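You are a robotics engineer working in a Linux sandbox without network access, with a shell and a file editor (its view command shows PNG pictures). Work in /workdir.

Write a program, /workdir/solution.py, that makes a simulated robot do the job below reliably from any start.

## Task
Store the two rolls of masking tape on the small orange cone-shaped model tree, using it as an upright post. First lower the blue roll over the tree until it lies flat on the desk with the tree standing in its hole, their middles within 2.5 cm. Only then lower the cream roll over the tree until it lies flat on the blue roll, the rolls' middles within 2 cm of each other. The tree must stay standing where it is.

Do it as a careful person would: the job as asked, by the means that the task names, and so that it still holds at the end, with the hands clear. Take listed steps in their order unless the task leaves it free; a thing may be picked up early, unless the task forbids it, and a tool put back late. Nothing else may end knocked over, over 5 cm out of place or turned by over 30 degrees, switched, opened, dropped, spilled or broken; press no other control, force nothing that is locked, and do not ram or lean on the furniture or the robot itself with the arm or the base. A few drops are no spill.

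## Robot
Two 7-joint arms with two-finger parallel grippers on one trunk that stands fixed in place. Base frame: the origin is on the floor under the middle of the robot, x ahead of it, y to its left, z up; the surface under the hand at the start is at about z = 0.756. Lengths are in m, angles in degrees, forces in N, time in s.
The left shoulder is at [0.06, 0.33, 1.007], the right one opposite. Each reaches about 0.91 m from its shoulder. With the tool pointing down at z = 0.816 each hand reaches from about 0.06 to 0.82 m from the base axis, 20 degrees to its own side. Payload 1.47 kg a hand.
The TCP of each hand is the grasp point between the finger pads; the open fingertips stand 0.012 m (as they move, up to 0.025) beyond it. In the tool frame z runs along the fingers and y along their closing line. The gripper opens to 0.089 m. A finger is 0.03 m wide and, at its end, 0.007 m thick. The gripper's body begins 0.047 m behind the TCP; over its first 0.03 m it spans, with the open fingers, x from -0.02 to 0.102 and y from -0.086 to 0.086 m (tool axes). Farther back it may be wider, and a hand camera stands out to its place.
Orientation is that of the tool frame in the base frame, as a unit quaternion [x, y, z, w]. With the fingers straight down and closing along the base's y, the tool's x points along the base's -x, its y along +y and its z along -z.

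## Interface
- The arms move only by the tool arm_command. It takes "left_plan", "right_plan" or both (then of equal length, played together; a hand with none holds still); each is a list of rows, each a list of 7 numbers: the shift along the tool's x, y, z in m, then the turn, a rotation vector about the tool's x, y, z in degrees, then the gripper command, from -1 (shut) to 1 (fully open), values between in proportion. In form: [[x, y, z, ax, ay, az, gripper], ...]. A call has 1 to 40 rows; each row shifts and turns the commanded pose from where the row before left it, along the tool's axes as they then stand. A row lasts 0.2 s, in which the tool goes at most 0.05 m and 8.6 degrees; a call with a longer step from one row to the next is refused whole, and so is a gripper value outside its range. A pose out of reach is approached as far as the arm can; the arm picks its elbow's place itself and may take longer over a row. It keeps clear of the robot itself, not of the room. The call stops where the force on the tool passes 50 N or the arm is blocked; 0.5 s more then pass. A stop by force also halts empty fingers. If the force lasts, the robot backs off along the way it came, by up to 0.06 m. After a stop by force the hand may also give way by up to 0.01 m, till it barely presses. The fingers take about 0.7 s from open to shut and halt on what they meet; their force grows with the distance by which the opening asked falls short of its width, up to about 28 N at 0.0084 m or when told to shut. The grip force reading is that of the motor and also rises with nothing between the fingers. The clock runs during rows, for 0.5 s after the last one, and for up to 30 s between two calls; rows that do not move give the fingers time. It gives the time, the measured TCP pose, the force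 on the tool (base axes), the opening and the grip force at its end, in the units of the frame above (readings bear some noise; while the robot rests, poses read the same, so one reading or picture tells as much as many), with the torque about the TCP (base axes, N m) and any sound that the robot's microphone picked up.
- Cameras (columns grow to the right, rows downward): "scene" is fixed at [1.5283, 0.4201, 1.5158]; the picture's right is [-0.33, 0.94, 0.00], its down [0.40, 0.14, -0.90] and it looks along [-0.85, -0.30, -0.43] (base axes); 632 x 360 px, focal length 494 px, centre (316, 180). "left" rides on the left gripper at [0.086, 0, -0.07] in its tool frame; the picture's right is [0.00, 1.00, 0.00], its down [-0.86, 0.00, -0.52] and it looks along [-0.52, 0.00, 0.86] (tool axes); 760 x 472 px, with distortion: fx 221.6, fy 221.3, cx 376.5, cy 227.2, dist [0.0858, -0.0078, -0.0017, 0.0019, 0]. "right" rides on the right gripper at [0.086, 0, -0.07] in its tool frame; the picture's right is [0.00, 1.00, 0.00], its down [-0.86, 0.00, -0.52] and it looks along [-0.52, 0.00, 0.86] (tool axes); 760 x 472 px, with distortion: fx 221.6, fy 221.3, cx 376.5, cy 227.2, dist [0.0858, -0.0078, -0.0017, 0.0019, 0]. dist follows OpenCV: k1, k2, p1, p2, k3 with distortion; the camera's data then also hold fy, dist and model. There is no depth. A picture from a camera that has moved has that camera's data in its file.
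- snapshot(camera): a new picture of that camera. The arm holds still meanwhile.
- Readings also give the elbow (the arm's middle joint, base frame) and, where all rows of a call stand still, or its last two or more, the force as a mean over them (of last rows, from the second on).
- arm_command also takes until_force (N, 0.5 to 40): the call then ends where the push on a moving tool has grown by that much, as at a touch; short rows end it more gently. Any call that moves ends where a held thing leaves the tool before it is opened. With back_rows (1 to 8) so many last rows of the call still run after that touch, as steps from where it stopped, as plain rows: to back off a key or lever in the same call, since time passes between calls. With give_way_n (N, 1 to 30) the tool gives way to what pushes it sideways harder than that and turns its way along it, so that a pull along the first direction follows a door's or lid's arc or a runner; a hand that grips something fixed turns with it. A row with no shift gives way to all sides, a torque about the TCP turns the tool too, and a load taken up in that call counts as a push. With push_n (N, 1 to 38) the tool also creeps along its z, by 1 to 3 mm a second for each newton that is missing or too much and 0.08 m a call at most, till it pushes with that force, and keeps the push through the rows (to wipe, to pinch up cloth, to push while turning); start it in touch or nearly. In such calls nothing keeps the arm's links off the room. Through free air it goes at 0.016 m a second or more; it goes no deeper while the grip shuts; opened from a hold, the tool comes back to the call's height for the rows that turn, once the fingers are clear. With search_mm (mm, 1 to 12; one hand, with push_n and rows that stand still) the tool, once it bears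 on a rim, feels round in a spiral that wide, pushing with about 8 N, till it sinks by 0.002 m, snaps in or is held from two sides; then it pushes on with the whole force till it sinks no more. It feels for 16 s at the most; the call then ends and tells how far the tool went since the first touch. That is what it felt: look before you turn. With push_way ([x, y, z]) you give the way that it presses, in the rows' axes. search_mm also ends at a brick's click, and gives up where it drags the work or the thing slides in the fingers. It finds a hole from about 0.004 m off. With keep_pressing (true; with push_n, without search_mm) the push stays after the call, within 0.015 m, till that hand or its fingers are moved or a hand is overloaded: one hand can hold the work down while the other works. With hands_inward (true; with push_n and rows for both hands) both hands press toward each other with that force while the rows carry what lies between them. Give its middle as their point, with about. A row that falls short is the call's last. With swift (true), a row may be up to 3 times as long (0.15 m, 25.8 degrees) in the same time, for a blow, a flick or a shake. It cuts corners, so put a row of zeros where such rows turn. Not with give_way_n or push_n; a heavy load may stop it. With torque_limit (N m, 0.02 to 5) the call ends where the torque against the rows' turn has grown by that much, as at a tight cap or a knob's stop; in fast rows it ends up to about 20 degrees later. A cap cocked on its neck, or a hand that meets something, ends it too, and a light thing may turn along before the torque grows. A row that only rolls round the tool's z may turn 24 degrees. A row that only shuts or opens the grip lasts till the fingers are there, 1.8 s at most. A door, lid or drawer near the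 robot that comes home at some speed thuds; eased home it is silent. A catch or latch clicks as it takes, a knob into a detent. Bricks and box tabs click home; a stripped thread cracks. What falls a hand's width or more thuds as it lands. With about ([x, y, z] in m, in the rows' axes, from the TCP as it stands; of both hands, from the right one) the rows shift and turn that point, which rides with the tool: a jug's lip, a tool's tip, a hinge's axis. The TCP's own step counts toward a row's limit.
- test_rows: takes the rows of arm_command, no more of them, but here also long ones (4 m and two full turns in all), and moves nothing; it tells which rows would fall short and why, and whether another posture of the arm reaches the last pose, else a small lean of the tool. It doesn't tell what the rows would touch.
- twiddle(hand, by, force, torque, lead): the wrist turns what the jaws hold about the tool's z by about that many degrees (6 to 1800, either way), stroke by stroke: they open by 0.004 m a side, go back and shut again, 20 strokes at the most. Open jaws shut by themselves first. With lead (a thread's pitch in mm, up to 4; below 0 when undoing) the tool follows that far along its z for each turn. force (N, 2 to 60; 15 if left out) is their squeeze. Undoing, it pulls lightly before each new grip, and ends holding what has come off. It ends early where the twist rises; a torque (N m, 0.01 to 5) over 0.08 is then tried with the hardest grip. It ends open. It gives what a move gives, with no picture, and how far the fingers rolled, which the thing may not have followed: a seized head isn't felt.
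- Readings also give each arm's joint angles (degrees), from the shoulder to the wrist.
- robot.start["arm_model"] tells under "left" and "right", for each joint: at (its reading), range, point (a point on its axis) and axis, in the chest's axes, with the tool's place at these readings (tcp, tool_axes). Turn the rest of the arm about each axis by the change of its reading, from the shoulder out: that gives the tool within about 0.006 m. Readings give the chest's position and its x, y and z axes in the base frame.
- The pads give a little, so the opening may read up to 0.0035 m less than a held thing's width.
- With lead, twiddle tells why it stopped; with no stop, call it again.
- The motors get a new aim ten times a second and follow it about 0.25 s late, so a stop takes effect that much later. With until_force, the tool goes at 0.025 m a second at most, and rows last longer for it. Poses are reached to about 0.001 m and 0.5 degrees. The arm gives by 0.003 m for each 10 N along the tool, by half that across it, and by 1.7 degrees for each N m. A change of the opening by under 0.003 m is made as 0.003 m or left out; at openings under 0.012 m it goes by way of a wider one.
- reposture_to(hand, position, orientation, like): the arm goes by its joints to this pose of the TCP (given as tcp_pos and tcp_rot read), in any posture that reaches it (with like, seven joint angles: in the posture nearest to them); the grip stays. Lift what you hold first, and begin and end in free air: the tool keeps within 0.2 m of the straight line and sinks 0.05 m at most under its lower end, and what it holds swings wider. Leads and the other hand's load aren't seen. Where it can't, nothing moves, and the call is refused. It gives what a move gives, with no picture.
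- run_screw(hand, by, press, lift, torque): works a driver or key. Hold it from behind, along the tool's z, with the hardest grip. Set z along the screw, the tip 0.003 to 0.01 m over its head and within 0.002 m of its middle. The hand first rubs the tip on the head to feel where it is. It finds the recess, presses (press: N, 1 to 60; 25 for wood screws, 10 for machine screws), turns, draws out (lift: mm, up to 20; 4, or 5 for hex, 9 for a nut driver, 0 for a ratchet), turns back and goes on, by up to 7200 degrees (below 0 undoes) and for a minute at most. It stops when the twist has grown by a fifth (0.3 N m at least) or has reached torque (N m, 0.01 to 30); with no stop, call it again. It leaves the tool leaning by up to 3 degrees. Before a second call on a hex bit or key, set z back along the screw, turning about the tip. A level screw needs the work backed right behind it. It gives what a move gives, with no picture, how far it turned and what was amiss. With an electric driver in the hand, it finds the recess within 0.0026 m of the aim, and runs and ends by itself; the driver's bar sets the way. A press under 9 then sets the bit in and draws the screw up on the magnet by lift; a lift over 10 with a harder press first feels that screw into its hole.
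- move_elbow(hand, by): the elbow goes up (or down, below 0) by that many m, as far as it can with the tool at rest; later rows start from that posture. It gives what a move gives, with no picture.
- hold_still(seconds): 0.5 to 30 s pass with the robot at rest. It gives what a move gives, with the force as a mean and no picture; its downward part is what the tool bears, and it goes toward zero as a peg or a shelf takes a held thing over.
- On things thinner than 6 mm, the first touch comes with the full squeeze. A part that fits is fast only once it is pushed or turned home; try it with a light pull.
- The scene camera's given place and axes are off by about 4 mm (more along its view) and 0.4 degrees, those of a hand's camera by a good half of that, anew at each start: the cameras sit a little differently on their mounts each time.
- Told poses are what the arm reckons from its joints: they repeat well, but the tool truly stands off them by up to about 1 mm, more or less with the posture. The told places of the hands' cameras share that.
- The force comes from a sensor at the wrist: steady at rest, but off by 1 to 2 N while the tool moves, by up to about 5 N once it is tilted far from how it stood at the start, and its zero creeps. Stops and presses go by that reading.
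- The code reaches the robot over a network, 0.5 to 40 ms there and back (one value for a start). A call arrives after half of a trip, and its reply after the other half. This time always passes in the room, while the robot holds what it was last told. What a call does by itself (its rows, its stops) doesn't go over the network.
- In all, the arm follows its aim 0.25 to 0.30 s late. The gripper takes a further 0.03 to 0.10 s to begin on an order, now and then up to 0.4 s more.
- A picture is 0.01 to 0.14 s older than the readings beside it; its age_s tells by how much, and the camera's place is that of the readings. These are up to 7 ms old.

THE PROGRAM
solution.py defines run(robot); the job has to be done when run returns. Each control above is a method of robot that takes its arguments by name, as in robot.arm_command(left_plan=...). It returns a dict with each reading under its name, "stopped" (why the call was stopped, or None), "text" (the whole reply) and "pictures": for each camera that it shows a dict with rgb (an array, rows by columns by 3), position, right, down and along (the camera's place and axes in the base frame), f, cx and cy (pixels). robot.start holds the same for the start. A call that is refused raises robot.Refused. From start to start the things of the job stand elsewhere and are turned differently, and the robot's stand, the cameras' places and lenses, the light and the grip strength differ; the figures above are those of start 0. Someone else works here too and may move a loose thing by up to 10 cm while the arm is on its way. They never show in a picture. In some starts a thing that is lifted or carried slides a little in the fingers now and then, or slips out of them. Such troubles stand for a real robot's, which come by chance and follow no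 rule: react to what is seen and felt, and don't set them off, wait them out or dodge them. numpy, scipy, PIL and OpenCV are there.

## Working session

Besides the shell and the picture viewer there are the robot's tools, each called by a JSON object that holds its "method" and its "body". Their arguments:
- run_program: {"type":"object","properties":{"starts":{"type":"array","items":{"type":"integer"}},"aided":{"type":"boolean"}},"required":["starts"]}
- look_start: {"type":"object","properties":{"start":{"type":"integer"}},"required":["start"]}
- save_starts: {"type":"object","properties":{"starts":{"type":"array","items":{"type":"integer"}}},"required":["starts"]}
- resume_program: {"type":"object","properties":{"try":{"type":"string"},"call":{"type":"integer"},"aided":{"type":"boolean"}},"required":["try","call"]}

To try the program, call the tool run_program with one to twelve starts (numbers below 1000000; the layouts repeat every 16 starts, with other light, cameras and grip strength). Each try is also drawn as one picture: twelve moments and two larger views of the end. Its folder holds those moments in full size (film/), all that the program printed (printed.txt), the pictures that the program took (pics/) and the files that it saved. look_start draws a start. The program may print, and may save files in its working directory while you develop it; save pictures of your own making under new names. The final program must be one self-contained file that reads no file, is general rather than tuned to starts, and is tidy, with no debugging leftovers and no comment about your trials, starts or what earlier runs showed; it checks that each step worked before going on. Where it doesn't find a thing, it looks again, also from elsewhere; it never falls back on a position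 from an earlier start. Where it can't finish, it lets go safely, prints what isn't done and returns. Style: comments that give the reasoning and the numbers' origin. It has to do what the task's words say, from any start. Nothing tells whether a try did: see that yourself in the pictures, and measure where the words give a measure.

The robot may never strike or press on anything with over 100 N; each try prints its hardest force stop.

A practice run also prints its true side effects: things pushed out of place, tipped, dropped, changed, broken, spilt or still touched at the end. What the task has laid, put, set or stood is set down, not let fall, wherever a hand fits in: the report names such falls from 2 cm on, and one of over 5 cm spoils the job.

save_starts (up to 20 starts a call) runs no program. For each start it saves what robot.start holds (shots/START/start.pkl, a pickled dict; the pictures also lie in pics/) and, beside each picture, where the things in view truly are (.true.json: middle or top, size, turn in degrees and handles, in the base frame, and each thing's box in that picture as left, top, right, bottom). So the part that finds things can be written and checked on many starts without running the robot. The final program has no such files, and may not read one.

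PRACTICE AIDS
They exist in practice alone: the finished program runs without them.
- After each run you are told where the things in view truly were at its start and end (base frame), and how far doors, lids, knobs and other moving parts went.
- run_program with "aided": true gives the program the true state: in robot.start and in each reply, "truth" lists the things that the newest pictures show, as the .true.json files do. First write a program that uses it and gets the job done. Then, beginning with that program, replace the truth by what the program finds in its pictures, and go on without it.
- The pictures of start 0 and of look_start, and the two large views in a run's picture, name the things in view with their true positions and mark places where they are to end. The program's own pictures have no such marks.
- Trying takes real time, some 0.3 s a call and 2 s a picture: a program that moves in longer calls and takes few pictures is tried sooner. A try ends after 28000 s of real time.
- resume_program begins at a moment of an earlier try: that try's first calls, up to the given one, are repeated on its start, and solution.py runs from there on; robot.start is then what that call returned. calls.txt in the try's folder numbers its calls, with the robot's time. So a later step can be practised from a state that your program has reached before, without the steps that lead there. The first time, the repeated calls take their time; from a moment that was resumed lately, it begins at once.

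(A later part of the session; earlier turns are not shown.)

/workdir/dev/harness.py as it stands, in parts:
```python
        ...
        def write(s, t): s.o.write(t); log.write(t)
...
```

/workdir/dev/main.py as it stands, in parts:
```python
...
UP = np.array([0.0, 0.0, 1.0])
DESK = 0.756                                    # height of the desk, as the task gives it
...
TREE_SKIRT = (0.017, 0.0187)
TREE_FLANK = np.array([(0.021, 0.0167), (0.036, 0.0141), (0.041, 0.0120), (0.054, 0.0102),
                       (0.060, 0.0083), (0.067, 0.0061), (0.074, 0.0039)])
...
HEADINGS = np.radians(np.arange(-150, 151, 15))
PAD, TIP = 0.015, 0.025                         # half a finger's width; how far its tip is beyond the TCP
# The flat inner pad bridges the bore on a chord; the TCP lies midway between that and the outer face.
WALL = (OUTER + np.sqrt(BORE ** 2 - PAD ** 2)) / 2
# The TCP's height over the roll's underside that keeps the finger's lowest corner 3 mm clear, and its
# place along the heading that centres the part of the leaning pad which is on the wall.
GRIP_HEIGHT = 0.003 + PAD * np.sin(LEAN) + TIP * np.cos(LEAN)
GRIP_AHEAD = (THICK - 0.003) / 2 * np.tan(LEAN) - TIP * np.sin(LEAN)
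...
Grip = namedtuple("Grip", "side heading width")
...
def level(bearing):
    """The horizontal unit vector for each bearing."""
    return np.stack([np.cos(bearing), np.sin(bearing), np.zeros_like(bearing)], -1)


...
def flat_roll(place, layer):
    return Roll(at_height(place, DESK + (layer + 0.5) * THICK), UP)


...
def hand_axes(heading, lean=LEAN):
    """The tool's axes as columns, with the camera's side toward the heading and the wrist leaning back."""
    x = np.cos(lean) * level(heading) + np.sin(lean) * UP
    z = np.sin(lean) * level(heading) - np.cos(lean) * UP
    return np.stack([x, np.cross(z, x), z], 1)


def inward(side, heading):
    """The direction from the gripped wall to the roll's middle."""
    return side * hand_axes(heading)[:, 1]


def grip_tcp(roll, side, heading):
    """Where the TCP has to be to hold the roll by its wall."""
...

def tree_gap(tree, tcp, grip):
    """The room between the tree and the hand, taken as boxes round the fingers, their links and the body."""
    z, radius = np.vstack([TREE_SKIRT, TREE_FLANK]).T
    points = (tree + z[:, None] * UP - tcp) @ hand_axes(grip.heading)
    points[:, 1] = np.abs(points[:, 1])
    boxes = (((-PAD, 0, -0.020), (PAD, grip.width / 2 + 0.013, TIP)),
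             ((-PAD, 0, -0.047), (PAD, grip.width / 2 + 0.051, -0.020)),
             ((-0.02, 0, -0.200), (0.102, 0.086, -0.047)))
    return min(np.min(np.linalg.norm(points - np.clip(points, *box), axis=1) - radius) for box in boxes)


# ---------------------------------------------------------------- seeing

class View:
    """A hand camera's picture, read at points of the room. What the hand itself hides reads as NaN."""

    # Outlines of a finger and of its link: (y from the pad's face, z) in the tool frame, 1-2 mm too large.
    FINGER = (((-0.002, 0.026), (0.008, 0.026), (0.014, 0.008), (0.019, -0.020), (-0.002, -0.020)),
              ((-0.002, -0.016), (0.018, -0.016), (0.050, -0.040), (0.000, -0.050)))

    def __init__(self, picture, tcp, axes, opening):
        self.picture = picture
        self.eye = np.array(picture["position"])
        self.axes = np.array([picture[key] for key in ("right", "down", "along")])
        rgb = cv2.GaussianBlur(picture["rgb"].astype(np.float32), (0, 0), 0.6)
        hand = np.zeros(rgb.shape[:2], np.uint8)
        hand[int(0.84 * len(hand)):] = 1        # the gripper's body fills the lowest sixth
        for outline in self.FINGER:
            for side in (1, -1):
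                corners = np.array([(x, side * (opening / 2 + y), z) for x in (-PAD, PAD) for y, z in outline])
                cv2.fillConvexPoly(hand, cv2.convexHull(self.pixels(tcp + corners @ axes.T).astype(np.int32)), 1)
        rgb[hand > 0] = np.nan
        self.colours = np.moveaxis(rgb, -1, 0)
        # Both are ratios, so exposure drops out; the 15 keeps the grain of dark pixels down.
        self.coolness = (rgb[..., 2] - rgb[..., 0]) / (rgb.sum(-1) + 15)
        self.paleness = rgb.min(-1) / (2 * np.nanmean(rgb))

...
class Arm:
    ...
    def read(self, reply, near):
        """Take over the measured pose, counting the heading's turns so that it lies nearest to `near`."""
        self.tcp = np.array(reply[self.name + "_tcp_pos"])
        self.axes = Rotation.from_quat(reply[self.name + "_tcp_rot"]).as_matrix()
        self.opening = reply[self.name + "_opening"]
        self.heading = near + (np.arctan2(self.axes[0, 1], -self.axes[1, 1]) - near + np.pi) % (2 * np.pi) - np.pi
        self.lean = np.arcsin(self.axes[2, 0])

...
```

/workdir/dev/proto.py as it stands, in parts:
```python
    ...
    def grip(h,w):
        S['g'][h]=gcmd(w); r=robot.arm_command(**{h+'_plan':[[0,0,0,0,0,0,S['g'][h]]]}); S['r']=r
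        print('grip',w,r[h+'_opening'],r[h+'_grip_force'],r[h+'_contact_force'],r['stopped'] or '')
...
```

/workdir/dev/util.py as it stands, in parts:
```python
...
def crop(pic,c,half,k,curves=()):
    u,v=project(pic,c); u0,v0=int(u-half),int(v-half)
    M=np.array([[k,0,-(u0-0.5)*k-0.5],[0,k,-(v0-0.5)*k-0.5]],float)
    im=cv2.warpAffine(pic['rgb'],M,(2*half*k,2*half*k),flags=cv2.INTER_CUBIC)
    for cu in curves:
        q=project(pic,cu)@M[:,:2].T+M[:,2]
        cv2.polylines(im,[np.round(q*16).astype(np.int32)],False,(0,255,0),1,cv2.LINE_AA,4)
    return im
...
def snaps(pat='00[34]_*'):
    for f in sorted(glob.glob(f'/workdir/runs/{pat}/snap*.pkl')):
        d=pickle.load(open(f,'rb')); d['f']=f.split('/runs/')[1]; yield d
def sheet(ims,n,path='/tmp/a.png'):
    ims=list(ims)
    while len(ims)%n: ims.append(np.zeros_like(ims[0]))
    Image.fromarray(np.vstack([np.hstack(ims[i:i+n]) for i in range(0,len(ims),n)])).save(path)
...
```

```bash
cd /workdir && cat dev/harness.py; cat dev/util.py; ls runs dev
```

```text
# ======== practice harness (not part of the final program)
_run = run
def run(robot):
    import pickle, contextlib, sys, traceback
    log = open('log.txt', 'w'); K = {}; S = {'n': 0, 'r': robot.start, 'job': None}
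    def note(r):
        tr = r.get('truth', [])
        for t in tr:
            if t['name'] == 'model tree': K['tree'] = t
        K['rolls'] = [(t['centre'], t['tilt']) for t in tr if t['name'] == 'masking tape']
    class Proxy:
        start = robot.start; Refused = robot.Refused
        def arm_command(self, **kw):
            r = robot.arm_command(**kw); S['r'] = r; h = 'left' if 'left_plan' in kw else 'right'
            R = Rotation.from_quat(r[h + '_tcp_rot']).as_matrix()
            print(f"t={r['t']} {h[0]} {sys._getframe(3).f_code.co_name}<{sys._getframe(4).f_code.co_name} n{len(kw[h+'_plan'])}", r[h + '_tcp_pos'], round(np.degrees(np.arctan2(R[0, 1], -R[1, 1]))), 'o', r[h + '_opening'], 'F', r[h + '_contact_force'], 'q', [round(q) for q in r[h + '_joint angles']], (r['stopped'] or '')[:90], file=log)
            return r
        def snapshot(self, camera):
            r = robot.snapshot(camera=camera); note(r); j = S['job']
            tag = sys._getframe(2).f_code.co_name
            pickle.dump({'pic': r['pictures'][camera], 'K': dict(K), 'tag': tag, 'cam': camera, 'stored': list(j.stored), 'rolls': {k: v and tuple(v) for k, v in j.rolls.items()}, 'tree': j.tree, 'held': j.held is not None,
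                         'r': {k: v for k, v in S['r'].items() if k not in ('pictures', 'truth', 'text', 'arm_model')}}, open(f'snap{S["n"]:02d}_{tag}.pkl', 'wb'))
            print('  snap', S['n'], tag, K.get('rolls'), K.get('tree', {}).get('centre'), K.get('tree', {}).get('tilt'), file=log); S['n'] += 1
            return r
    G = globals()
    def wrap(name, show):
        f = G[name]
        def g(*a, **k):
            out = f(*a, **k); print('    ', name, show(out, a), file=log); return out
        G[name] = g
    def show_roll(o, a):
        if o is None: return (a[1], None)
        return a[1], o.centre.round(4).tolist(), round(np.degrees(tilt(o)), 1), 'q', round(fit_roll(a[0], a[1], o)[1], 2)
    def show_tree(o, a):
        s, w = tree_scores(a[0], (a[1] if o is None else o)[None], *a[2:])
        return None if o is None else o.round(4).tolist(), 'score', s.round(2), w.round(2)
    wrap('best_fit', show_roll); wrap('fit_tree', show_tree)
    init, plan = Job.__init__, Job.plan_grip
    def init2(self, r): init(self, r); S['job'] = self
    def plan2(self, c, v):
        g = plan(self, c, v); print('  GRIP', c, self.arm.name, g.side, round(np.degrees(g.heading)), g.width, 'clutter', round(clutter(v, self.rolls[c], g.side, g.heading), 2), 'gap', round(tree_gap(self.tree, grip_tcp(self.rolls[c], g.side, g.heading), g), 3), file=log); return g
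    Job.__init__, Job.plan_grip = init2, plan2
    class Tee:
        def __init__(s, o): s.o = o
        def write(s, t): s.o.write(t); log.write(t)
        def flush(s): pass
    try:
        with contextlib.redirect_stdout(Tee(sys.stdout)): _run(Proxy())
    finally:
        log.close()
import numpy as np, cv2, json, pickle
from PIL import Image
def project(pic,P):
    P=np.asarray(P,float); d=P-np.asarray(pic['position'])
    z=d@np.asarray(pic['along']); x=d@np.asarray(pic['right'])/z; y=d@np.asarray(pic['down'])/z
    if 'dist' in pic:
        k1,k2,p1,p2,k3=pic['dist']; r2=x*x+y*y; s=1+r2*(k1+r2*(k2+r2*k3))
        x,y=x*s+2*p1*x*y+p2*(r2+2*x*x), y*s+p1*(r2+2*y*y)+2*p2*x*y
    return np.stack([pic['f']*x+pic['cx'],pic.get('fy',pic['f'])*y+pic['cy']],-1)
def load(path):
    p=json.load(open(path+'.json')); p['rgb']=np.array(Image.open(path+'.png').convert('RGB')); return p
def circ(c,r,z,n=64):
    a=np.linspace(0,2*np.pi,n); return np.stack([c[0]+r*np.cos(a),c[1]+r*np.sin(a),z+0*a],1)
def crop(pic,c,half,k,curves=()):
    u,v=project(pic,c); u0,v0=int(u-half),int(v-half)
    M=np.array([[k,0,-(u0-0.5)*k-0.5],[0,k,-(v0-0.5)*k-0.5]],float)
    im=cv2.warpAffine(pic['rgb'],M,(2*half*k,2*half*k),flags=cv2.INTER_CUBIC)
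    for cu in curves:
        q=project(pic,cu)@M[:,:2].T+M[:,2]
        cv2.polylines(im,[np.round(q*16).astype(np.int32)],False,(0,255,0),1,cv2.LINE_AA,4)
    return im
def plane(pic,o,ex,ey,w,h,res):
    X,Y=np.meshgrid(np.arange(w)*res,np.arange(h)*res)
    P=np.array(o)+X[...,None]*np.array(ex)+Y[...,None]*np.array(ey)
    q=project(pic,P).astype(np.float32)
    return cv2.remap(pic['rgb'],q[...,0],q[...,1],cv2.INTER_CUBIC)
import glob,os
def starts():
    out=[]
    for s in sorted(int(os.path.basename(p)) for p in glob.glob('/workdir/shots/*')):
        d=pickle.load(open(f'/workdir/shots/{s}/start.pkl','rb')); th={}
        for c in ['scene','left','right']:
            for t in json.load(open(f'/workdir/shots/{s}/pics/000_{c}.true.json'))['things']:
                if 'centre' in t: th[(t['name'],tuple(t['centre']))]=t
        rolls=sorted((t for k,t in th.items() if k[0]=='masking tape'),key=lambda t:t['centre'][1])
        K={'cream':rolls[0],'blue':rolls[-1],'tree':[t for k,t in th.items() if k[0]=='model tree'][0]}
        out.append((s,d,K))
    return out
def snaps(pat='00[34]_*'):
    for f in sorted(glob.glob(f'/workdir/runs/{pat}/snap*.pkl')):
        d=pickle.load(open(f,'rb')); d['f']=f.split('/runs/')[1]; yield d
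def sheet(ims,n,path='/tmp/a.png'):
    ims=list(ims)
    while len(ims)%n: ims.append(np.zeros_like(ims[0]))
    Image.fromarray(np.vstack([np.hstack(ims[i:i+n]) for i in range(0,len(ims),n)])).save(path)
from scipy.spatial.transform import Rotation as Rot
def mkview(V,pic,r,h):
    return V(pic,np.array(r[h+'_tcp_pos']),Rot.from_quat(r[h+'_tcp_rot']).as_matrix(),r[h+'_opening'])
dev:
harness.py
m.py
main.py
percep.py
proto.py
t1.py
t2.py
t3.py
t4.py
t5.py
t6.py
t7.py
t8.py
t9.py
util.py

runs:
002_start7
003_start0
003_start11
003_start7
004_start17
004_start18
004_start19
004_start20
004_start21
004_start22
004_start24
004_start25
004_start26
004_start28
004_start29
004_start30
005_start22
009_start18
009_start21
009_start24
009_start25
```

```bash
cd /workdir && sed -n 290,475p dev/main.py
```

```text
def tree_scores(view, spots, held=None):
    """How well the outline of an upright tree shows at each spot (up to 1), and the share of it in view."""
    away = spots - view.eye
    bearing = np.arctan2(away[:, 1], away[:, 0])[:, None]
    # The outline is an arc of the skirt and the two tangents to it from the picture of the cone's point.
    skirt_z, skirt_r = TREE_SKIRT
    point_z = TREE_TOP + 0.008
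    shift = apart(spots, view.eye)[:, None] * (point_z - skirt_z) / (view.eye[2] - DESK - point_z)
    graze = np.arccos(skirt_r / np.maximum(shift, skirt_r))
    flank = np.repeat(graze, len(TREE_FLANK), 1)
    out = level(bearing + np.hstack([np.pi + np.linspace(-1, 1, 10) * (np.pi - graze), flank, -flank]))
    z, radius = np.vstack([[TREE_SKIRT] * 10, TREE_FLANK, TREE_FLANK]).T
    weight = np.where(z == skirt_z, 1.0, np.sin(graze) ** 2)    # from straight above, the flanks don't show
    edge = spots[:, None] + z[:, None] * UP + radius[:, None] * out
    step = np.clip(1.5 * view.pixel_size(spots), 0.002, 0.004)[:, None, None] * out
    red, green, blue = view.sample(edge - step, *view.colours)
    red_out, green_out, blue_out = view.sample(edge + step, *view.colours)
    # Orange on brown wood: the tree is brighter when lit, redder in shade, and warmer than tape or card.
    # Each cue is scaled so that a step of about a tenth, well over the wood's grain, counts as 1.
    scale = 0.07 * (red + red_out) + 2
    brighter = np.maximum(red - red_out, green - green_out) / scale
    redder = 10 * ((green_out + 3) / (red_out + 3) - (green + 3) / (red + 3))
    warmer = ((red - blue) - (red_out - blue_out)) / scale
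    votes = np.tanh(np.max([brighter, redder, warmer], 0))
    votes = np.where((red > 1.03 * green) & (green > blue), votes, np.minimum(votes, 0))
    if held is not None:
        votes[view.hidden_by(held, edge)] = np.nan
    seen = np.sum(weight * np.isfinite(votes), 1)
    return np.nansum(weight * votes, 1) / np.maximum(seen, 1e-6), seen / weight.sum(1)


def fit_tree(view, guess, held=None):
    """The tree's foot to a millimetre, if it stands within 15 mm of the guess; else None."""
    spots = grid(guess[0] + np.array([-0.015, 0.015]), guess[1] + np.array([-0.015, 0.015]), 0.001)
    scores, seen = tree_scores(view, spots, held)
    scores *= np.minimum(seen / 0.35, 1)        # through a held roll's hole, half of it may be hidden
    # The tree scores 0.85 to 1; bare wood scores about 0.3, and a shadow's edge on it 0.6.
    return spots[scores > scores.max() - 0.03].mean(0) if scores.max() > 0.72 else None


def see_tree(views, hint=None):
    """Look for the tree in whole pictures. A place where another picture showed it needs less proof."""
    spots = grid(*WORK_AREA, 0.004)
    scores, seen = np.moveaxis([tree_scores(view, spots) for view in views], 1, 0)
    scores = np.sum(scores * seen, 0) / np.maximum(seen.sum(0), 0.8)
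    if hint is not None:
        scores += 0.08 * (apart(spots, hint) < 0.02)
    if scores.max() < 0.82:
        return None
    spot = spots[scores.argmax()]
    return next((tree for tree in (fit_tree(view, spot) for view in views) if tree is not None), None)


def clutter(view, roll, side, heading):
    """A cost for anything but bare desk where the outer finger lands, and a smaller one under the hand's body."""
    def unlike_wood(outs, aheads):
        points = (at_height(roll.centre, DESK) - np.linspace(*outs, 5)[:, None, None] * inward(side, heading)
                  + np.linspace(*aheads, 7)[:, None] * level(heading))
        coolness = view.sample(points, view.coolness)[0]
        unknown = np.isnan(coolness) | view.hidden_by(roll, points)
        return np.mean(np.where(unknown, 0.1, coolness > wood + 0.1))

    wood = np.nanmedian(view.sample(at_height(roll.centre, DESK) + 0.1 * level(HEADINGS), view.coolness)[0])
    return 2.0 * unlike_wood((0.062, 0.088), (-0.03, 0.025)) + 0.5 * unlike_wood((0.095, 0.14), (-0.06, 0.08))


# ---------------------------------------------------------------- moving

class Arm:
    """One arm, with its hand's pose as place, heading and lean."""

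    def __init__(self, robot, name):
        self.robot, self.name = robot, name
        self.side = 1 if name == "left" else -1
        self.width = 0.089                      # the opening asked for
        self.parked = False
        # The hand starts turned backward, its last joint near one of its ends. That end tells whether
        # this heading counts as +180 or -180 degrees, and so which way round the hand can turn forward.
        self.read(robot.start, np.pi * self.side * np.sign(robot.start[name + "_joint angles"][6]))

    def read(self, reply, near):
        """Take over the measured pose, counting the heading's turns so that it lies nearest to `near`."""
        self.tcp = np.array(reply[self.name + "_tcp_pos"])
        self.axes = Rotation.from_quat(reply[self.name + "_tcp_rot"]).as_matrix()
        self.opening = reply[self.name + "_opening"]
        self.heading = near + (np.arctan2(self.axes[0, 1], -self.axes[1, 1]) - near + np.pi) % (2 * np.pi) - np.pi
        self.lean = np.arcsin(self.axes[2, 0])

    def play(self, rows, near, **options):
        command = np.clip(self.width / 0.0445 - 1, -1, 1)
        plan = [[float(value) for value in (*row, command)] for row in rows]
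        reply = self.robot.arm_command(**{self.name + "_plan": plan}, **options)
        self.read(reply, near)
        return reply["stopped"]

    def slide(self, tcp, heading=None, lean=LEAN, step=0.035, **options):
        """Go in a straight line, in rows within the limits of 0.05 m and 8.6 degrees; give the stop, if any."""
        heading = self.heading if heading is None else heading
        turn = np.degrees(np.hypot(heading - self.heading, lean - self.lean))
        count = int(np.clip(np.ceil(max(np.linalg.norm(tcp - self.tcp) / step, turn / 7.5)), 1, 40))
        rows, axes = [], self.axes
        for pose in np.linspace((self.heading, self.lean), (heading, lean), count + 1)[1:]:
            after = hand_axes(*pose)
            spin = Rotation.from_matrix(axes.T @ after).as_rotvec(degrees=True)
            rows.append((*(axes.T @ (tcp - self.tcp) / count), *spin))
            axes = after
        self.parked = False
        return self.play(rows, (self.heading + heading) / 2, **options)

    def go(self, tcp, heading=None, **options):
        """A move that has to arrive."""
        stopped = self.slide(tcp, heading, **options)
        turned = heading is None or abs(self.heading - heading) < np.radians(5)
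        if np.linalg.norm(self.tcp - tcp) > 0.005 or not turned:
            raise Setback(f"the {self.name} hand fell short ({stopped})")

    def rise(self):
        """Go straight up to where nothing is in the way, slowly while a finger may be beside the tree."""
        for height, step in ((DESK + 0.10, 0.01), (TRAVEL, 0.03)):
            if self.tcp[2] < height - 0.005:
                self.go(at_height(self.tcp, height), step=step)

    def set_width(self, width):
        self.width = width
        self.play([np.zeros(6)], self.heading)

    def holds(self):
        return self.width == 0 and HELD[0] < self.opening < HELD[1]

    def view(self, picture):
        return View(picture, self.tcp, self.axes, self.opening)

    def look(self):
        return self.view(self.robot.snapshot(camera=self.name)["pictures"][self.name])

    def park(self):
        """Wait beside the work, facing inward: out of the other hand's way and short of the desk's back."""
        if not self.parked:
            self.rise()
            self.go(np.array([0.36, 0.46 * self.side, DESK + 0.2]), -self.side * np.radians(80))
            self.parked = True

    def strain(self, tcp, heading):
        """A cost for awkward poses, in which 1 is about 5 cm outside the arm's easy range."""
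        wrist = tcp - 0.247 * hand_axes(heading)[:, 2]          # where the last three joints meet
        reach = wrist[:2] - (0.06, 0.33 * self.side)
        span, twist = np.hypot(*reach), abs(heading - np.arctan2(reach[1], reach[0]))
        return (20 * max(0, 0.30 - span, span - 0.52)           # elbow neither folded up nor stretched out
                + 3 * max(0, twist - np.radians(110))           # last joint well within its range
                + 2 * max(0, abs(wrist[1]) - 0.45) + wrist[0])  # tall things stand at a desk's ends and back


# ---------------------------------------------------------------- the job

class Job:
    # Where the hands look, one after the other, for a thing that isn't where it was last seen.
    SWEEP = [np.array([x, y, DESK]) for x, y in
             ((0.36, 0.0), (0.50, 0.2), (0.50, 0.4), (0.32, 0.3), (0.50, -0.1), (0.45, -0.35), (0.30, -0.3))]

    def __init__(self, robot):
        self.robot = robot
        self.arms = {1: Arm(robot, "left"), -1: Arm(robot, "right")}
        self.arm = self.arms[1]                 # the one at work
        self.tree = None                        # its foot, as last seen
        self.rolls = {}                         # by colour, as last seen
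        self.blue_offset = None                 # from the tree to the stored blue roll's middle
        self.held = None                        # the roll in the hand, in the tool frame
        self.origin = None                      # TCP and heading at which it was gripped
        self.failed = []                        # (arm, side, heading) of grips that came to nothing
        self.stored = []

    def run(self):
        self.survey()
        for colour in LAYER:
            self.store(colour)

    def survey(self):
        """Take a first idea of the things from the start's pictures, then turn both hands to face the work."""
        views = [arm.view(self.robot.start["pictures"][arm.name]) for arm in self.arms.values()]
        self.tree = see_tree(views)
        for colour in LAYER:
            seen = (see_roll(view, colour) for view in views)
            self.rolls[colour] = next((roll for roll in seen if roll is not None), None)
        for arm in self.arms.values():
```

```bash
cd /workdir && sed 's/np.float64//g; s/array//g' runs/009_start25/log.txt | grep -v '^  ' | cut -c1-190; cat dev/t9.py | head -60
```

```text
t=4.2 l go<survey n5 [0.3596, 0.0738, 0.9554] 180 o 0.0889 F [-0.7, -0.4, -0.3] q [40, -14, 0, 133, 0, 60, -140] 
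t=7.5 l go<park n14 [0.3604, 0.4601, 0.9558] -80 o 0.0889 F [-0.8, -0.4, 0.5] q [3, -24, -37, 139, 9, 70, -114] 
t=8.7 r go<survey n3 [0.3596, -0.3394, 0.956] -180 o 0.0889 F [0.2, 0.2, 0.0] q [55, -51, -46, 147, -35, 77, -149] 
t=12.2 r go<park n14 [0.3599, -0.4605, 0.9564] 80 o 0.0889 F [-0.8, 1.1, -1.2] q [31, -41, -59, 139, -12, 70, -95] 
t=16.3 l go<look_at n18 [0.2435, -0.1429, 0.9057] -15 o 0.0889 F [-0.2, -0.5, -0.2] q [-24, -44, 92, 126, 36, 43, 35] 
t=20.2 l go<look_at n13 [0.3757, 0.2245, 0.9059] 75 o 0.0889 F [-0.4, -0.7, -0.2] q [-44, -57, 71, 146, 32, 64, 73] 
t=25.5 l go<approach n20 [0.3639, 0.3516, 0.906] -75 o 0.0465 F [-0.2, -0.4, 0.4] q [0, -30, -19, 156, 18, 54, -102] 
t=29.2 l approach<pick n15 [0.3657, 0.3489, 0.8332] -75 o 0.0465 F [-0.1, 0.1, 0.3] q [6, -18, -23, 161, 27, 40, -113] 
t=31.9 l approach<pick n10 [0.3657, 0.3495, 0.7878] -75 o 0.0465 F [-0.5, 0.0, 0.0] q [12, -8, -26, 161, 41, 33, -125] 
t=33.2 l pick<store n1 [0.3659, 0.3499, 0.7878] -75 o 0.0213 F [-1.0, 0.2, 0.4] q [12, -8, -26, 160, 41, 33, -125] 
t=35.5 l carry<place n8 [0.3655, 0.3494, 0.8945] -75 o 0.0213 F [-0.4, -0.4, -0.9] q [2, -28, -20, 157, 19, 52, -103] 
t=40.2 l carry<place n19 [0.341, -0.1158, 0.8921] -45 o 0.0213 F [-0.3, -0.2, -0.9] q [-1, 9, 58, 132, -35, 22, 41] 
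t=42.6 l carry<place n5 [0.3246, -0.2107, 0.8961] -45 o 0.0213 F [-0.7, -0.6, -1.0] q [21, 25, 49, 113, -49, 35, 55] 
t=44.4 l centre_on_tree<place n1 [0.3265, -0.2128, 0.894] -45 o 0.0213 F [-0.3, 0.0, -1.0] q [21, 26, 48, 113, -49, 35, 55] 
t=46.7 l carry<place n9 [0.3277, -0.2134, 0.8507] -45 o 0.0213 F [-0.4, -0.3, -1.0] q [25, 30, 43, 113, -56, 32, 60] 
t=48.8 l carry<place n7 [0.3271, -0.2142, 0.8209] -45 o 0.0213 F [-0.7, -0.3, -1.3] q [28, 33, 39, 112, -61, 29, 64] 
t=53.4 l touch_down<set_down n24 [0.3265, -0.2149, 0.7881] -45 o 0.0213 F [-0.6, -0.8, 0.1] q [30, 37, 36, 111, -67, 27, 70] stopped in row 19 (left hand): the force on the tool changed by a
t=54.5 l release<set_down n1 [0.327, -0.2139, 0.788] -45 o 0.0304 F [-0.8, -0.3, 0.0] q [30, 37, 36, 112, -67, 27, 70] 
t=56.5 l go<rise n7 [0.328, -0.2141, 0.8568] -45 o 0.0304 F [-0.7, -0.3, 0.1] q [25, 30, 44, 113, -55, 32, 60] 
t=57.4 l go<rise n2 [0.3261, -0.2142, 0.9059] -45 o 0.0304 F [-0.8, -0.3, -0.3] q [21, 25, 49, 112, -47, 36, 53] 
t=62.1 l go<park n20 [0.3593, 0.4606, 0.9572] -80 o 0.0304 F [-0.3, -0.2, -0.2] q [-4, -23, -30, 139, 12, 70, -117] 
t=66.0 r go<look_at n17 [0.2817, -0.0896, 0.905] -45 o 0.0889 F [-1.7, -0.6, 0.0] q [-7, -45, 65, 148, 19, 58, 84] 
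t=67.4 r go<look_at n1 [0.2739, -0.0962, 0.9067] -45 o 0.0889 F [-1.2, -0.1, -0.1] q [-4, -47, 63, 149, 19, 59, 83] 
The blue roll lies flat round the tree, its middle 14 mm from the tree's.
t=68.8 r go<look_at n1 [0.2845, -0.0943, 0.9057] -45 o 0.0889 F [-1.1, -0.1, -0.3] q [-7, -45, 64, 148, 18, 58, 83] 
t=71.6 r go<look_at n7 [0.2799, -0.2115, 0.9058] -90 o 0.0889 F [0.1, -0.5, 1.3] q [-19, -51, 58, 152, 20, 73, 104] 
t=78.2 r go<approach n25 [0.3005, -0.3548, 0.9054] 90 o 0.0455 F [0.2, 1.5, -1.1] q [52, -95, -66, 156, -49, 92, -58] 
t=82.0 r approach<pick n15 [0.3052, -0.3453, 0.8327] 90 o 0.0455 F [0.0, 1.0, -1.2] q [50, -96, -82, 161, -63, 86, -59] 
t=84.5 r approach<pick n9 [0.3048, -0.3453, 0.7878] 90 o 0.0455 F [0.0, 1.1, -1.0] q [48, -95, -92, 162, -73, 82, -61] 
t=86.3 r pick<store n1 [0.3048, -0.3452, 0.7878] 90 o 0.0217 F [0.0, 1.1, -1.1] q [48, -95, -92, 162, -73, 82, -61] 
t=88.4 r carry<place n7 [0.3041, -0.3457, 0.8852] 90 o 0.0217 F [0.0, 1.1, -2.1] q [53, -95, -70, 158, -53, 90, -56] 
t=91.3 r carry<place n21 [0.2953, -0.3075, 0.8866] 15 o 0.0217 F [-1.5, 1.2, -2.7] q [49, -115, -59, 181, -72, 95, 31] 
cream roll: the hand fell short with it (None)
t=92.4 r free_hand<store n2 [0.2945, -0.3078, 0.9063] 15 o 0.0217 F [-1.3, 1.0, -2.7] q [51, -112, -51, 178, -65, 92, 32] 
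t=95.2 r free_hand<store n11 [0.3049, -0.3447, 0.9059] 90 o 0.0217 F [0.3, 0.9, -2.4] q [54, -94, -66, 156, -49, 90, -55] 
t=98.9 r free_hand<store n16 [0.3046, -0.3447, 0.827] 90 o 0.0217 F [0.1, 1.1, -2.3] q [49, -95, -83, 162, -64, 85, -59] 
t=103.8 r touch_down<free_hand n25 [0.305, -0.345, 0.7881] 90 o 0.0217 F [-0.1, 0.7, -1.0] q [48, -95, -92, 162, -73, 82, -61] stopped in row 22 (right hand): the force on the tool changed b
t=104.8 r release<free_hand n1 [0.305, -0.3449, 0.7881] 90 o 0.0308 F [0.0, 1.2, -1.3] q [48, -95, -92, 162, -73, 82, -61] 
t=106.7 r go<rise n7 [0.3047, -0.3445, 0.8568] 90 o 0.0308 F [-0.4, 1.6, -1.4] q [51, -95, -76, 160, -58, 87, -58] 
t=107.8 r go<rise n2 [0.3048, -0.3442, 0.9063] 90 o 0.0308 F [-0.1, 1.2, -1.5] q [54, -94, -66, 156, -49, 90, -56] 
t=108.8 r free_hand<store n1 [0.3047, -0.3442, 0.9062] 90 o 0.0455 F [-0.2, 1.2, -1.4] q [54, -94, -66, 156, -49, 90, -56] 
t=113.3 r go<look_at n19 [0.2865, -0.0939, 0.9051] -45 o 0.0455 F [-1.1, -0.2, -0.5] q [60, -18, 1, 148, -26, 61, 120] 
t=115.1 r go<look_at n3 [0.2277, -0.1514, 0.9062] -60 o 0.0455 F [-0.8, -0.4, -0.2] q [62, -32, 3, 156, -20, 70, 133] 
t=117.2 r go<look_at n5 [0.2816, -0.2145, 0.9063] -90 o 0.0455 F [-0.3, -0.9, 1.0] q [47, -27, -4, 152, -20, 73, 143] 
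t=119.3 r go<approach n4 [0.3026, -0.3396, 0.9053] -90 o 0.0455 F [-0.1, -1.1, 1.0] q [36, -40, -18, 161, -35, 73, 129] 
t=123.0 r approach<pick n15 [0.3047, -0.3388, 0.8327] -90 o 0.0455 F [0.0, -0.9, 0.9] q [34, -28, -20, 167, -40, 55, 135] 
t=125.5 r approach<pick n9 [0.3038, -0.3377, 0.7877] -90 o 0.0455 F [-0.1, -1.1, 0.9] q [34, -17, -23, 168, -46, 44, 141] 
t=126.6 r pick<store n1 [0.3043, -0.3376, 0.7876] -90 o 0.0213 F [-0.1, -1.0, 1.0] q [34, -17, -23, 168, -46, 44, 141] 
t=128.7 r carry<place n7 [0.3041, -0.3377, 0.8837] -90 o 0.0213 F [-0.3, -1.1, 0.0] q [36, -38, -18, 163, -36, 68, 131] 
t=131.8 r carry<place n26 [0.2949, -0.3113, 0.8853] -4 o 0.0213 F [-1.6, 0.7, -2.4] q [61, -116, -54, 181, -76, 104, 58] 
cream roll: the hand fell short with it (None)
t=133.2 r free_hand<store n3 [0.2943, -0.3111, 0.9061] -3 o 0.0213 F [-1.5, 1.0, -2.6] q [62, -110, -46, 178, -68, 99, 58] 
t=136.1 r free_hand<store n12 [0.304, -0.3384, 0.9053] -90 o 0.0213 F [0.3, -0.9, 0.1] q [68, -52, -43, 158, -50, 89, 145] 
t=139.9 r free_hand<store n16 [0.3043, -0.3383, 0.8277] -90 o 0.0213 F [-0.3, -1.0, 0.3] q [70, -42, -55, 164, -59, 73, 150] 
t=145.0 r touch_down<free_hand n26 [0.3046, -0.3379, 0.7873] -90 o 0.0213 F [-0.2, -0.9, 1.2] q [75, -34, -66, 165, -65, 62, 154] stopped in row 23 (right hand): the force on the tool change
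t=146.0 r release<free_hand n1 [0.3046, -0.3378, 0.7873] -90 o 0.0304 F [-0.2, -1.0, 1.0] q [75, -34, -66, 165, -65, 62, 154] 
t=147.9 r go<rise n7 [0.3037, -0.3382, 0.8562] -90 o 0.0304 F [-0.2, -1.0, 1.0] q [68, -47, -50, 163, -55, 79, 148] 
t=148.9 r go<rise n2 [0.3038, -0.338, 0.9062] -90 o 0.0304 F [0.0, -1.0, 1.0] q [67, -52, -42, 158, -49, 89, 145] 
t=149.8 r free_hand<store n1 [0.3039, -0.3379, 0.9063] -90 o 0.0465 F [-0.1, -1.0, 1.0] q [67, -52, -42, 158, -49, 89, 145] 
t=151.8 r go<look_at n7 [0.2852, -0.0933, 0.9047] -45 o 0.0465 F [-1.1, -0.3, -0.5] q [102, -23, -39, 146, -40, 69, 132] 
t=154.2 r go<look_at n6 [0.301, -0.2277, 0.9057] -90 o 0.0465 F [-0.4, -1.0, 0.9] q [84, -34, -42, 150, -37, 81, 155] 
t=155.9 r go<look_at n1 [0.2804, -0.2178, 0.9056] -90 o 0.0465 F [-0.2, -1.1, 1.0] q [85, -35, -38, 151, -34, 82, 158] 
t=158.1 r go<approach n4 [0.3036, -0.3429, 0.9054] -90 o 0.0465 F [-0.4, -1.3, 1.1] q [68, -54, -44, 158, -50, 90, 144] 
t=161.8 r approach<pick n15 [0.304, -0.342, 0.8334] -90 o 0.0465 F [-0.2, -1.2, 1.1] q [70, -45, -56, 164, -60, 76, 150] 
t=164.5 r approach<pick n10 [0.3035, -0.3412, 0.788] -90 o 0.0465 F [-0.3, -1.1, 1.2] q [76, -36, -67, 165, -67, 65, 155] 
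t=165.8 r pick<store n1 [0.3029, -0.3419, 0.7881] -90 o 0.0206 F [-0.3, -1.4, 0.9] q [75, -37, -67, 166, -67, 65, 155] 
t=167.9 r carry<place n7 [0.3032, -0.3414, 0.8853] -90 o 0.0206 F [-0.3, -1.1, 0.1] q [68, -52, -46, 160, -53, 86, 146] 
t=170.6 r carry<place n10 [0.327, -0.2103, 0.8841] -15 o 0.0206 F [-1.3, 0.8, -1.9] q [85, -62, -49, 167, -70, 72, 98] 
t=172.3 r carry<place n5 [0.3708, -0.1308, 0.8839] -15 o 0.0206 F [-0.9, 0.7, -2.3] q [106, -41, -61, 152, -69, 63, 106] 
t=173.2 r centre_on_tree<place n1 [0.3686, -0.1286, 0.8839] -15 o 0.0206 F [-1.6, 0.8, -2.0] q [106, -41, -61, 152, -69, 63, 106] 
t=175.6 r carry<place n9 [0.3692, -0.1291, 0.8409] -15 o 0.0206 F [-1.8, 0.7, -2.2] q [111, -35, -70, 154, -75, 54, 112] 
t=179.7 r touch_down<set_down n27 [0.3699, -0.1285, 0.813] -15 o 0.0206 F [-2.0, 0.5, -0.5] q [117, -30, -79, 154, -79, 49, 116] stopped in row 17 (right hand): the force on the tool changed
t=180.8 r release<set_down n1 [0.3691, -0.1293, 0.8129] -15 o 0.0297 F [-1.7, 0.6, -1.0] q [116, -30, -78, 154, -79, 49, 116] 
t=182.3 r go<rise n5 [0.3692, -0.1289, 0.8565] -15 o 0.0297 F [-1.9, 0.7, -1.4] q [108, -36, -66, 153, -72, 57, 109] 
t=183.4 r go<rise n2 [0.3693, -0.1284, 0.9062] -15 o 0.0297 F [-1.7, 0.7, -1.2] q [105, -43, -57, 150, -66, 66, 104] 
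t=184.8 r go<look_at n4 [0.2829, -0.0917, 0.9053] -45 o 0.0297 F [-1.3, 0.0, -0.2] q [114, -28, -48, 146, -45, 73, 137] 
t=186.2 r go<look_at n1 [0.2753, -0.0831, 0.9062] -45 o 0.0297 F [-1.4, 0.2, -0.1] q [115, -26, -48, 144, -42, 73, 137] 
The cream roll lies flat round the tree, its middle 14 mm from the blue roll's.
t=191.1 r go<park n17 [0.3601, -0.4603, 0.9555] 80 o 0.0297 F [-0.3, 1.8, -1.6] q [61, -94, -62, 134, -51, 100, -56] 
Both rolls are stored on the tree.
from util import *
import importlib,sys
src=open('main.py').read()
def variant(a,b):
    g={}; assert a in src; exec(src.replace(a,b),g); return g
V=[variant("steps.max(1) > 0.025",x) for x in ("steps.max(1) > 0.025","steps.max(1) > max(0.025,0.15*np.percentile(steps.max(1)[seen] if seen.any() else 0,75))","steps.max(1) > max(0.025,0.25*np.percentile(steps.max(1)[seen] if seen.any() else 0,75))")]
from main import *
tr=[];fa=[]
def go(name,v,K,c):
    T=np.array(K[c]['centre'])
    gs=[g for l in(0,1) for g in roll_guesses(v,c,l)] if 'held' not in name else [Roll(T,UP)]
    best=None
    for g in gs:
        f=[m['fit_roll'](v,c,m['fit_roll'](v,c,g)[0]) for m in V]; q=[x[1] for x in f]
        if apart(f[0][0].centre,T)>0.04: fa.append(q)
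        elif best is None or q[0]>best[0]: best=q
    if best and best[0]>0: tr.append(best)
if sys.argv[1]=='a':
    for s,d,K in starts():
        for h in('left','right'): go(f'{s}{h}',mkview(View,d['pictures'][h],d,h),K,'cream')
else:
    for d in snaps():
        if d['cam']=='scene': continue
        v=mkview(View,d['pic'],d['r'],d['cam'])
        if d['tag'] in('hover','check','after'): go(d['f'],v,d['K'],'cream')
        elif d['tag'] in('lifted','over','lower','near','down') and d['r'][d['cam']+'_opening']>0.01: go('held',v,d['K'],d['cur'])
np.set_printoptions(precision=2,suppress=True,linewidth=200)
print('true',len(tr)); print(np.sort(tr,0)[:10].T); print('false',len(fa)); print(np.sort(fa,0)[-8:].T)
```

```bash
cd /workdir && ls runs/009_start25 | head -20; sed -n 44,52p runs/009_start25/calls.txt | cut -c1-400; sed 's/np.float64//g; s/array//g' runs/009_start18/log.txt | grep -v '^  ' | grep -A1 -B1 -E 'carry|roll' | cut -c1-170 | head -50
```

```text
calls.txt
film
film.png
log.txt
pics
printed.txt
snap00_look_at.pkl
snap01_look_at.pkl
snap02_approach.pkl
snap03_approach.pkl
snap04_approach.pkl
snap05_check_hold.pkl
snap06_check_hold.pkl
snap07_check_hold.pkl
snap08_check_hold.pkl
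snap09_check_hold.pkl
snap10_check_hold.pkl
snap11_check_hold.pkl
snap12_look_at.pkl
snap13_look_at.pkl
44 82.0 s arm_command
45 82.0 s snapshot
46 84.5 s arm_command
47 84.5 s snapshot
48 86.3 s arm_command
49 86.3 s snapshot
50 88.4 s arm_command
51 88.4 s snapshot
52 91.3 s arm_command
t=33.8 l pick<store n1 [0.4069, 0.3474, 0.7877] 60 o 0.0216 F [0.0, -0.3, 0.0] q [-3, -4, 5, 158, -58, 24, 116] 
t=35.4 l carry<place n7 [0.4064, 0.3465, 0.8623] 60 o 0.0 F [-0.1, -0.4, 0.0] q [3, -19, 3, 159, -37, 36, 95] stopped in row 6 (left hand): the held thing left the tool; 
blue roll: it isn't in the fingers
t=36.5 l go<rise n2 [0.406, 0.3469, 0.9062] 60 o 0.0 F [-0.5, -0.2, -0.2] q [5, -26, 2, 156, -31, 44, 89] 
--
t=52.6 l pick<store n1 [0.4164, 0.3571, 0.7879] 60 o 0.0212 F [0.0, -0.1, 0.2] q [-6, -2, 6, 156, -59, 24, 115] 
t=54.5 l carry<place n7 [0.4165, 0.3574, 0.8844] 60 o 0.0 F [-0.2, -0.1, 0.1] q [0, -21, 4, 156, -33, 39, 89] stopped in row 7 (left hand): the held thing left the tool; 
blue roll: it isn't in the fingers
t=55.4 l go<rise n1 [0.4166, 0.3573, 0.9062] 60 o 0.0 F [-0.2, -0.3, -0.2] q [2, -24, 4, 155, -30, 43, 87] 
--
t=72.7 l pick<store n1 [0.4251, 0.3557, 0.7875] 60 o 0.0208 F [0.1, -0.2, 0.2] q [-8, 0, 9, 155, -60, 24, 115] 
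t=74.8 l carry<place n7 [0.4248, 0.3553, 0.887] 60 o 0.0208 F [0.0, -0.2, -0.9] q [-2, -19, 7, 154, -32, 39, 89] 
t=76.6 l carry<place n6 [0.354, 0.2286, 0.8885] 45 o 0.0 F [-0.1, -0.1, 0.2] q [15, -31, 18, 162, -21, 44, 91] stopped in row 6 (left hand): the held thing left the tool;
blue roll: it isn't in the fingers
t=77.3 l go<rise n1 [0.3534, 0.2286, 0.9064] 45 o 0.0 F [-0.1, 0.0, 0.1] q [16, -34, 17, 160, -19, 47, 88] 
--
t=92.0 l pick<store n1 [0.3799, 0.2557, 0.7879] 60 o 0.0212 F [-0.1, -0.6, 0.2] q [-4, -5, 26, 158, -46, 30, 124] 
t=94.1 l carry<place n7 [0.3803, 0.2547, 0.8862] 60 o 0.022 F [-0.2, -0.1, -0.8] q [5, -23, 21, 155, -22, 47, 100] 
t=95.4 l carry<place n3 [0.3583, 0.2247, 0.9003] 45 o 0.022 F [-0.1, 0.0, -1.1] q [13, -32, 20, 160, -18, 46, 88] 
t=97.0 l carry<place n5 [0.3166, 0.1384, 0.9008] 45 o 0.022 F [0.0, 0.0, -0.8] q [19, -27, 32, 153, -13, 52, 101] 
t=98.0 l centre_on_tree<place n1 [0.3142, 0.1376, 0.9005] 45 o 0.022 F [-0.2, -0.2, -0.5] q [20, -26, 30, 153, -14, 52, 102] 
t=100.5 l carry<place n9 [0.3152, 0.1381, 0.8564] 45 o 0.022 F [0.2, 0.1, -0.6] q [17, -20, 34, 157, -18, 44, 108] 
t=101.4 l centre_on_tree<place n1 [0.3169, 0.1369, 0.8565] 45 o 0.022 F [-0.1, -0.6, -0.6] q [17, -20, 34, 156, -19, 44, 108] 
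t=103.3 l carry<place n7 [0.3166, 0.1381, 0.826] 45 o 0.022 F [-0.1, -0.1, -0.7] q [13, -15, 37, 158, -25, 38, 114] 
t=107.6 l touch_down<set_down n26 [0.3171, 0.1383, 0.7944] 45 o 0.0208 F [-0.2, -0.2, -0.6] q [8, -6, 40, 157, -37, 35, 125] stopped in row 18 (left hand): the force on t
--
t=114.3 l go<look_at n1 [0.1964, 0.0865, 0.9067] 45 o 0.0304 F [-0.2, -0.1, 0.3] q [32, -33, 42, 152, 0, 63, 112] 
The blue roll lies flat round the tree, its middle 11 mm from the tree's.
t=115.5 l go<look_at n1 [0.1912, 0.0947, 0.9058] 45 o 0.0304 F [-0.1, -0.2, 0.1] q [34, -35, 41, 154, 1, 64, 112] 
--
t=128.7 l pick<store n1 [0.3393, -0.0239, 0.788] -60 o 0.0212 F [-0.4, -0.1, 0.2] q [47, 11, 13, 147, 56, -3, -57] 
t=130.8 l carry<place n7 [0.3395, -0.0232, 0.887] -60 o 0.0212 F [-0.2, 0.2, -1.0] q [56, -8, -4, 150, 11, 15, -18] 
t=134.2 l carry<place n14 [0.3544, 0.0673, 0.8865] 45 o 0.0212 F [0.1, -0.3, -0.5] q [20, -6, 33, 139, -26, 52, 114] 
t=135.7 l carry<place n4 [0.3171, 0.1374, 0.8864] 45 o 0.0212 F [-0.1, -0.1, -0.9] q [24, -23, 26, 154, -18, 50, 105] 
t=138.2 l carry<place n9 [0.316, 0.1376, 0.8432] 45 o 0.0212 F [-0.2, 0.0, -0.9] q [21, -17, 30, 157, -24, 42, 113] 
t=142.4 l touch_down<set_down n27 [0.3162, 0.137, 0.813] 45 o 0.0212 F [-0.1, 0.1, 0.4] q [18, -10, 32, 157, -32, 38, 120] stopped in row 18 (left hand): the force on the
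--
t=148.5 l go<look_at n1 [0.1956, 0.0841, 0.9051] 45 o 0.0304 F [-0.1, -0.2, 0.2] q [36, -31, 39, 152, -3, 63, 116] 
The cream roll lies flat round the tree, its middle 2 mm from the blue roll's.
t=152.9 l go<park n17 [0.3587, 0.4604, 0.9589] -80 o 0.0304 F [-0.5, -0.1, 0.5] q [56, -85, -64, 135, -46, 93, -61] 
Both rolls are stored on the tree.
```

```bash
cd /workdir/dev && cat > t10.py <<'E'
from main import *
tree=np.array([0.4,0,DESK])
for layer in (0,1):
    print('layer',layer)
    for ahead in (-0.008,-0.003,0,0.003,0.008):
        row=[]
        for off in (-0.003,0,0.003,0.006,0.008,0.010):
            g=Grip(1,0.0,0.030)
            c=tree-off*inward(1,0.0)-ahead*level(0.0)
            tcp=grip_tcp(flat_roll(c,layer),1,0.0)
            gap=min(tree_gap(tree,tcp+dz*UP,g) for dz in np.arange(0,0.08,0.005))
            row.append(round(1000*gap,1))
        print(ahead,row)
E
python3 t10.py
```

```text
layer 0
-0.008 [np.float64(-10.2), np.float64(-10.2), np.float64(-10.2), np.float64(-10.2), np.float64(-10.2), np.float64(-10.2)]
-0.003 [np.float64(-9.4), np.float64(-9.4), np.float64(-9.4), np.float64(-9.4), np.float64(-9.4), np.float64(-9.4)]
0 [np.float64(-8.2), np.float64(-8.2), np.float64(-8.2), np.float64(-8.2), np.float64(-8.2), np.float64(-8.2)]
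0.003 [np.float64(-6.6), np.float64(-6.6), np.float64(-6.6), np.float64(-6.6), np.float64(-6.6), np.float64(-6.6)]
0.008 [np.float64(-4.2), np.float64(-2.2), np.float64(-2.2), np.float64(-2.2), np.float64(-2.2), np.float64(-2.2)]
layer 1
-0.008 [np.float64(-0.6), np.float64(-0.6), np.float64(-0.6), np.float64(-0.6), np.float64(-0.6), np.float64(-0.6)]
-0.003 [np.float64(0.2), np.float64(1.4), np.float64(1.4), np.float64(1.4), np.float64(1.4), np.float64(1.4)]
0 [np.float64(0.4), np.float64(2.7), np.float64(2.7), np.float64(2.7), np.float64(2.7), np.float64(2.7)]
0.003 [np.float64(0.4), np.float64(3.4), np.float64(3.9), np.float64(3.9), np.float64(3.9), np.float64(3.9)]
0.008 [np.float64(0.4), np.float64(3.4), np.float64(6.4), np.float64(6.7), np.float64(6.7), np.float64(6.7)]
```

```bash
cd /workdir/dev && cp main.py main_v1.py && python3 - <<'E'
s=open('main.py').read()
def rep(a,b):
    global s
    assert s.count(a)==1,(s.count(a),a); s=s.replace(a,b)
rep('''PAD, TIP = 0.015, 0.025                         # half a finger's width; how far its tip is beyond the TCP
''','''PAD, TIP = 0.015, 0.025                         # half a finger's width; how far its tip is beyond the TCP
# Outlines of a finger and of its link: (y from the pad's face, z) in the tool frame, 1-2 mm too large.
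FINGER = (np.float32([(-0.002, 0.026), (0.008, 0.026), (0.014, 0.008), (0.019, -0.020), (-0.002, -0.020)]),
          np.float32([(-0.002, -0.016), (0.018, -0.016), (0.050, -0.040), (0.000, -0.050)]))
BODY = ((-0.02, -0.086, -0.2), (0.102, 0.086, -0.047))         # the box round the gripper, as the task gives it
''')
rep('''    # Outlines of a finger and of its link: (y from the pad's face, z) in the tool frame, 1-2 mm too large.
    FINGER = (((-0.002, 0.026), (0.008, 0.026), (0.014, 0.008), (0.019, -0.020), (-0.002, -0.020)),
              ((-0.002, -0.016), (0.018, -0.016), (0.050, -0.040), (0.000, -0.050)))

''','')
rep("for outline in self.FINGER:","for outline in FINGER:")
a=s.index('def tree_gap'); b=s.index('# ---------------------------------------------------------------- seeing')
s=s[:a]+'''def tree_gap(tree, tcp, grip):
    """The room between the hand and the tree, taken as a stack of balls."""
    height, radius = np.vstack([TREE_SKIRT, TREE_FLANK]).T
    points = (tree + height[:, None] * UP - tcp) @ hand_axes(grip.heading)
    beside = [-max(cv2.pointPolygonTest(outline, (abs(y) - grip.width / 2, z), True) for outline in FINGER)
              for _, y, z in points]
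    to_fingers = np.hypot(np.maximum(np.abs(points[:, 0]) - PAD, 0), np.maximum(beside, 0))
    to_body = np.linalg.norm(points - np.clip(points, *BODY), axis=1)
    return np.min(np.minimum(to_fingers, to_body) - radius)


'''+s[b:]
open('main.py','w').write(s)
E
sed -i 's/round(1000\*gap,1)/float(round(1000*gap,1))/' t10.py; python3 t10.py; sed -i 's/Grip(1,0.0,0.030)/Grip(1,0.0,0.021)/' t10.py; python3 t10.py
```

```text
layer 0
-0.008 [-8.7, -8.3, -7.6, -6.1, -6.1, -6.1]
-0.003 [-8.3, -7.8, -6.0, -4.8, -4.8, -4.2]
0 [-7.1, -6.4, -4.8, -3.1, -1.9, -1.4]
0.003 [-4.9, -3.6, -2.5, -1.1, -0.0, 1.0]
0.008 [-2.4, 0.2, 1.7, 3.2, 4.0, 4.9]
layer 1
-0.008 [1.2, 3.0, 4.8, 6.6, 7.8, 9.0]
-0.003 [2.3, 4.6, 6.4, 8.2, 9.4, 10.6]
0 [2.5, 5.4, 7.4, 9.2, 10.4, 11.6]
0.003 [2.7, 5.7, 8.4, 10.2, 11.4, 12.6]
0.008 [3.1, 6.0, 9.0, 11.9, 13.5, 14.7]
layer 0
-0.008 [-8.3, -6.7, -6.1, -6.0, -4.8, -3.9]
-0.003 [-6.9, -5.1, -4.8, -3.9, -2.9, -1.8]
0 [-5.6, -3.9, -2.2, -1.2, -0.5, 0.4]
0.003 [-3.1, -1.8, -0.3, 1.3, 2.3, 3.0]
0.008 [1.0, 2.5, 3.8, 5.1, 6.1, 7.1]
layer 1
-0.008 [3.9, 5.7, 7.5, 9.3, 10.5, 11.7]
-0.003 [5.5, 7.3, 9.1, 10.9, 12.1, 13.3]
0 [6.5, 8.3, 10.1, 11.9, 13.1, 14.3]
0.003 [7.1, 9.3, 11.1, 12.9, 14.1, 15.3]
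0.008 [7.5, 10.4, 13.2, 15.0, 16.1, 17.3]
```

```bash
cd /workdir/dev && cat > t11.py <<'E'
from util import *
from main import *
ims=[]
for d in snaps('009_start2[14]'):
    if d['tag']=='check_hold' and d['held'] and not d['stored'] and d['r'][d['cam']+'_tcp_pos'][2]<0.80:
        ims.append(d)
print([d['f'] for d in ims])
d=ims[-1]; pic=d['pic']; r=d['r']; h=d['cam']
tcp=np.array(r[h+'_tcp_pos']); R=Rot.from_quat(r[h+'_tcp_rot']).as_matrix(); o=r[h+'_opening']
cur=[]
for ol in FINGER:
    for side in(1,-1):
        for x in(PAD,):
            P=np.array([(x,side*(o/2+y),z) for y,z in list(ol)+[ol[0]]]); cur.append(tcp+P@R.T)
c=tcp+R@np.array([0,0,-0.01])
a=crop(pic,c,200,2); b=crop(pic,c,200,2,cur)
sheet([a,b],2)
E
python3 t11.py
```

```text
['009_start21/snap05_check_hold.pkl', '009_start21/snap12_check_hold.pkl', '009_start21/snap18_check_hold.pkl', '009_start24/snap05_check_hold.pkl', '009_start24/snap11_check_hold.pkl', '009_start24/snap17_check_hold.pkl']
```

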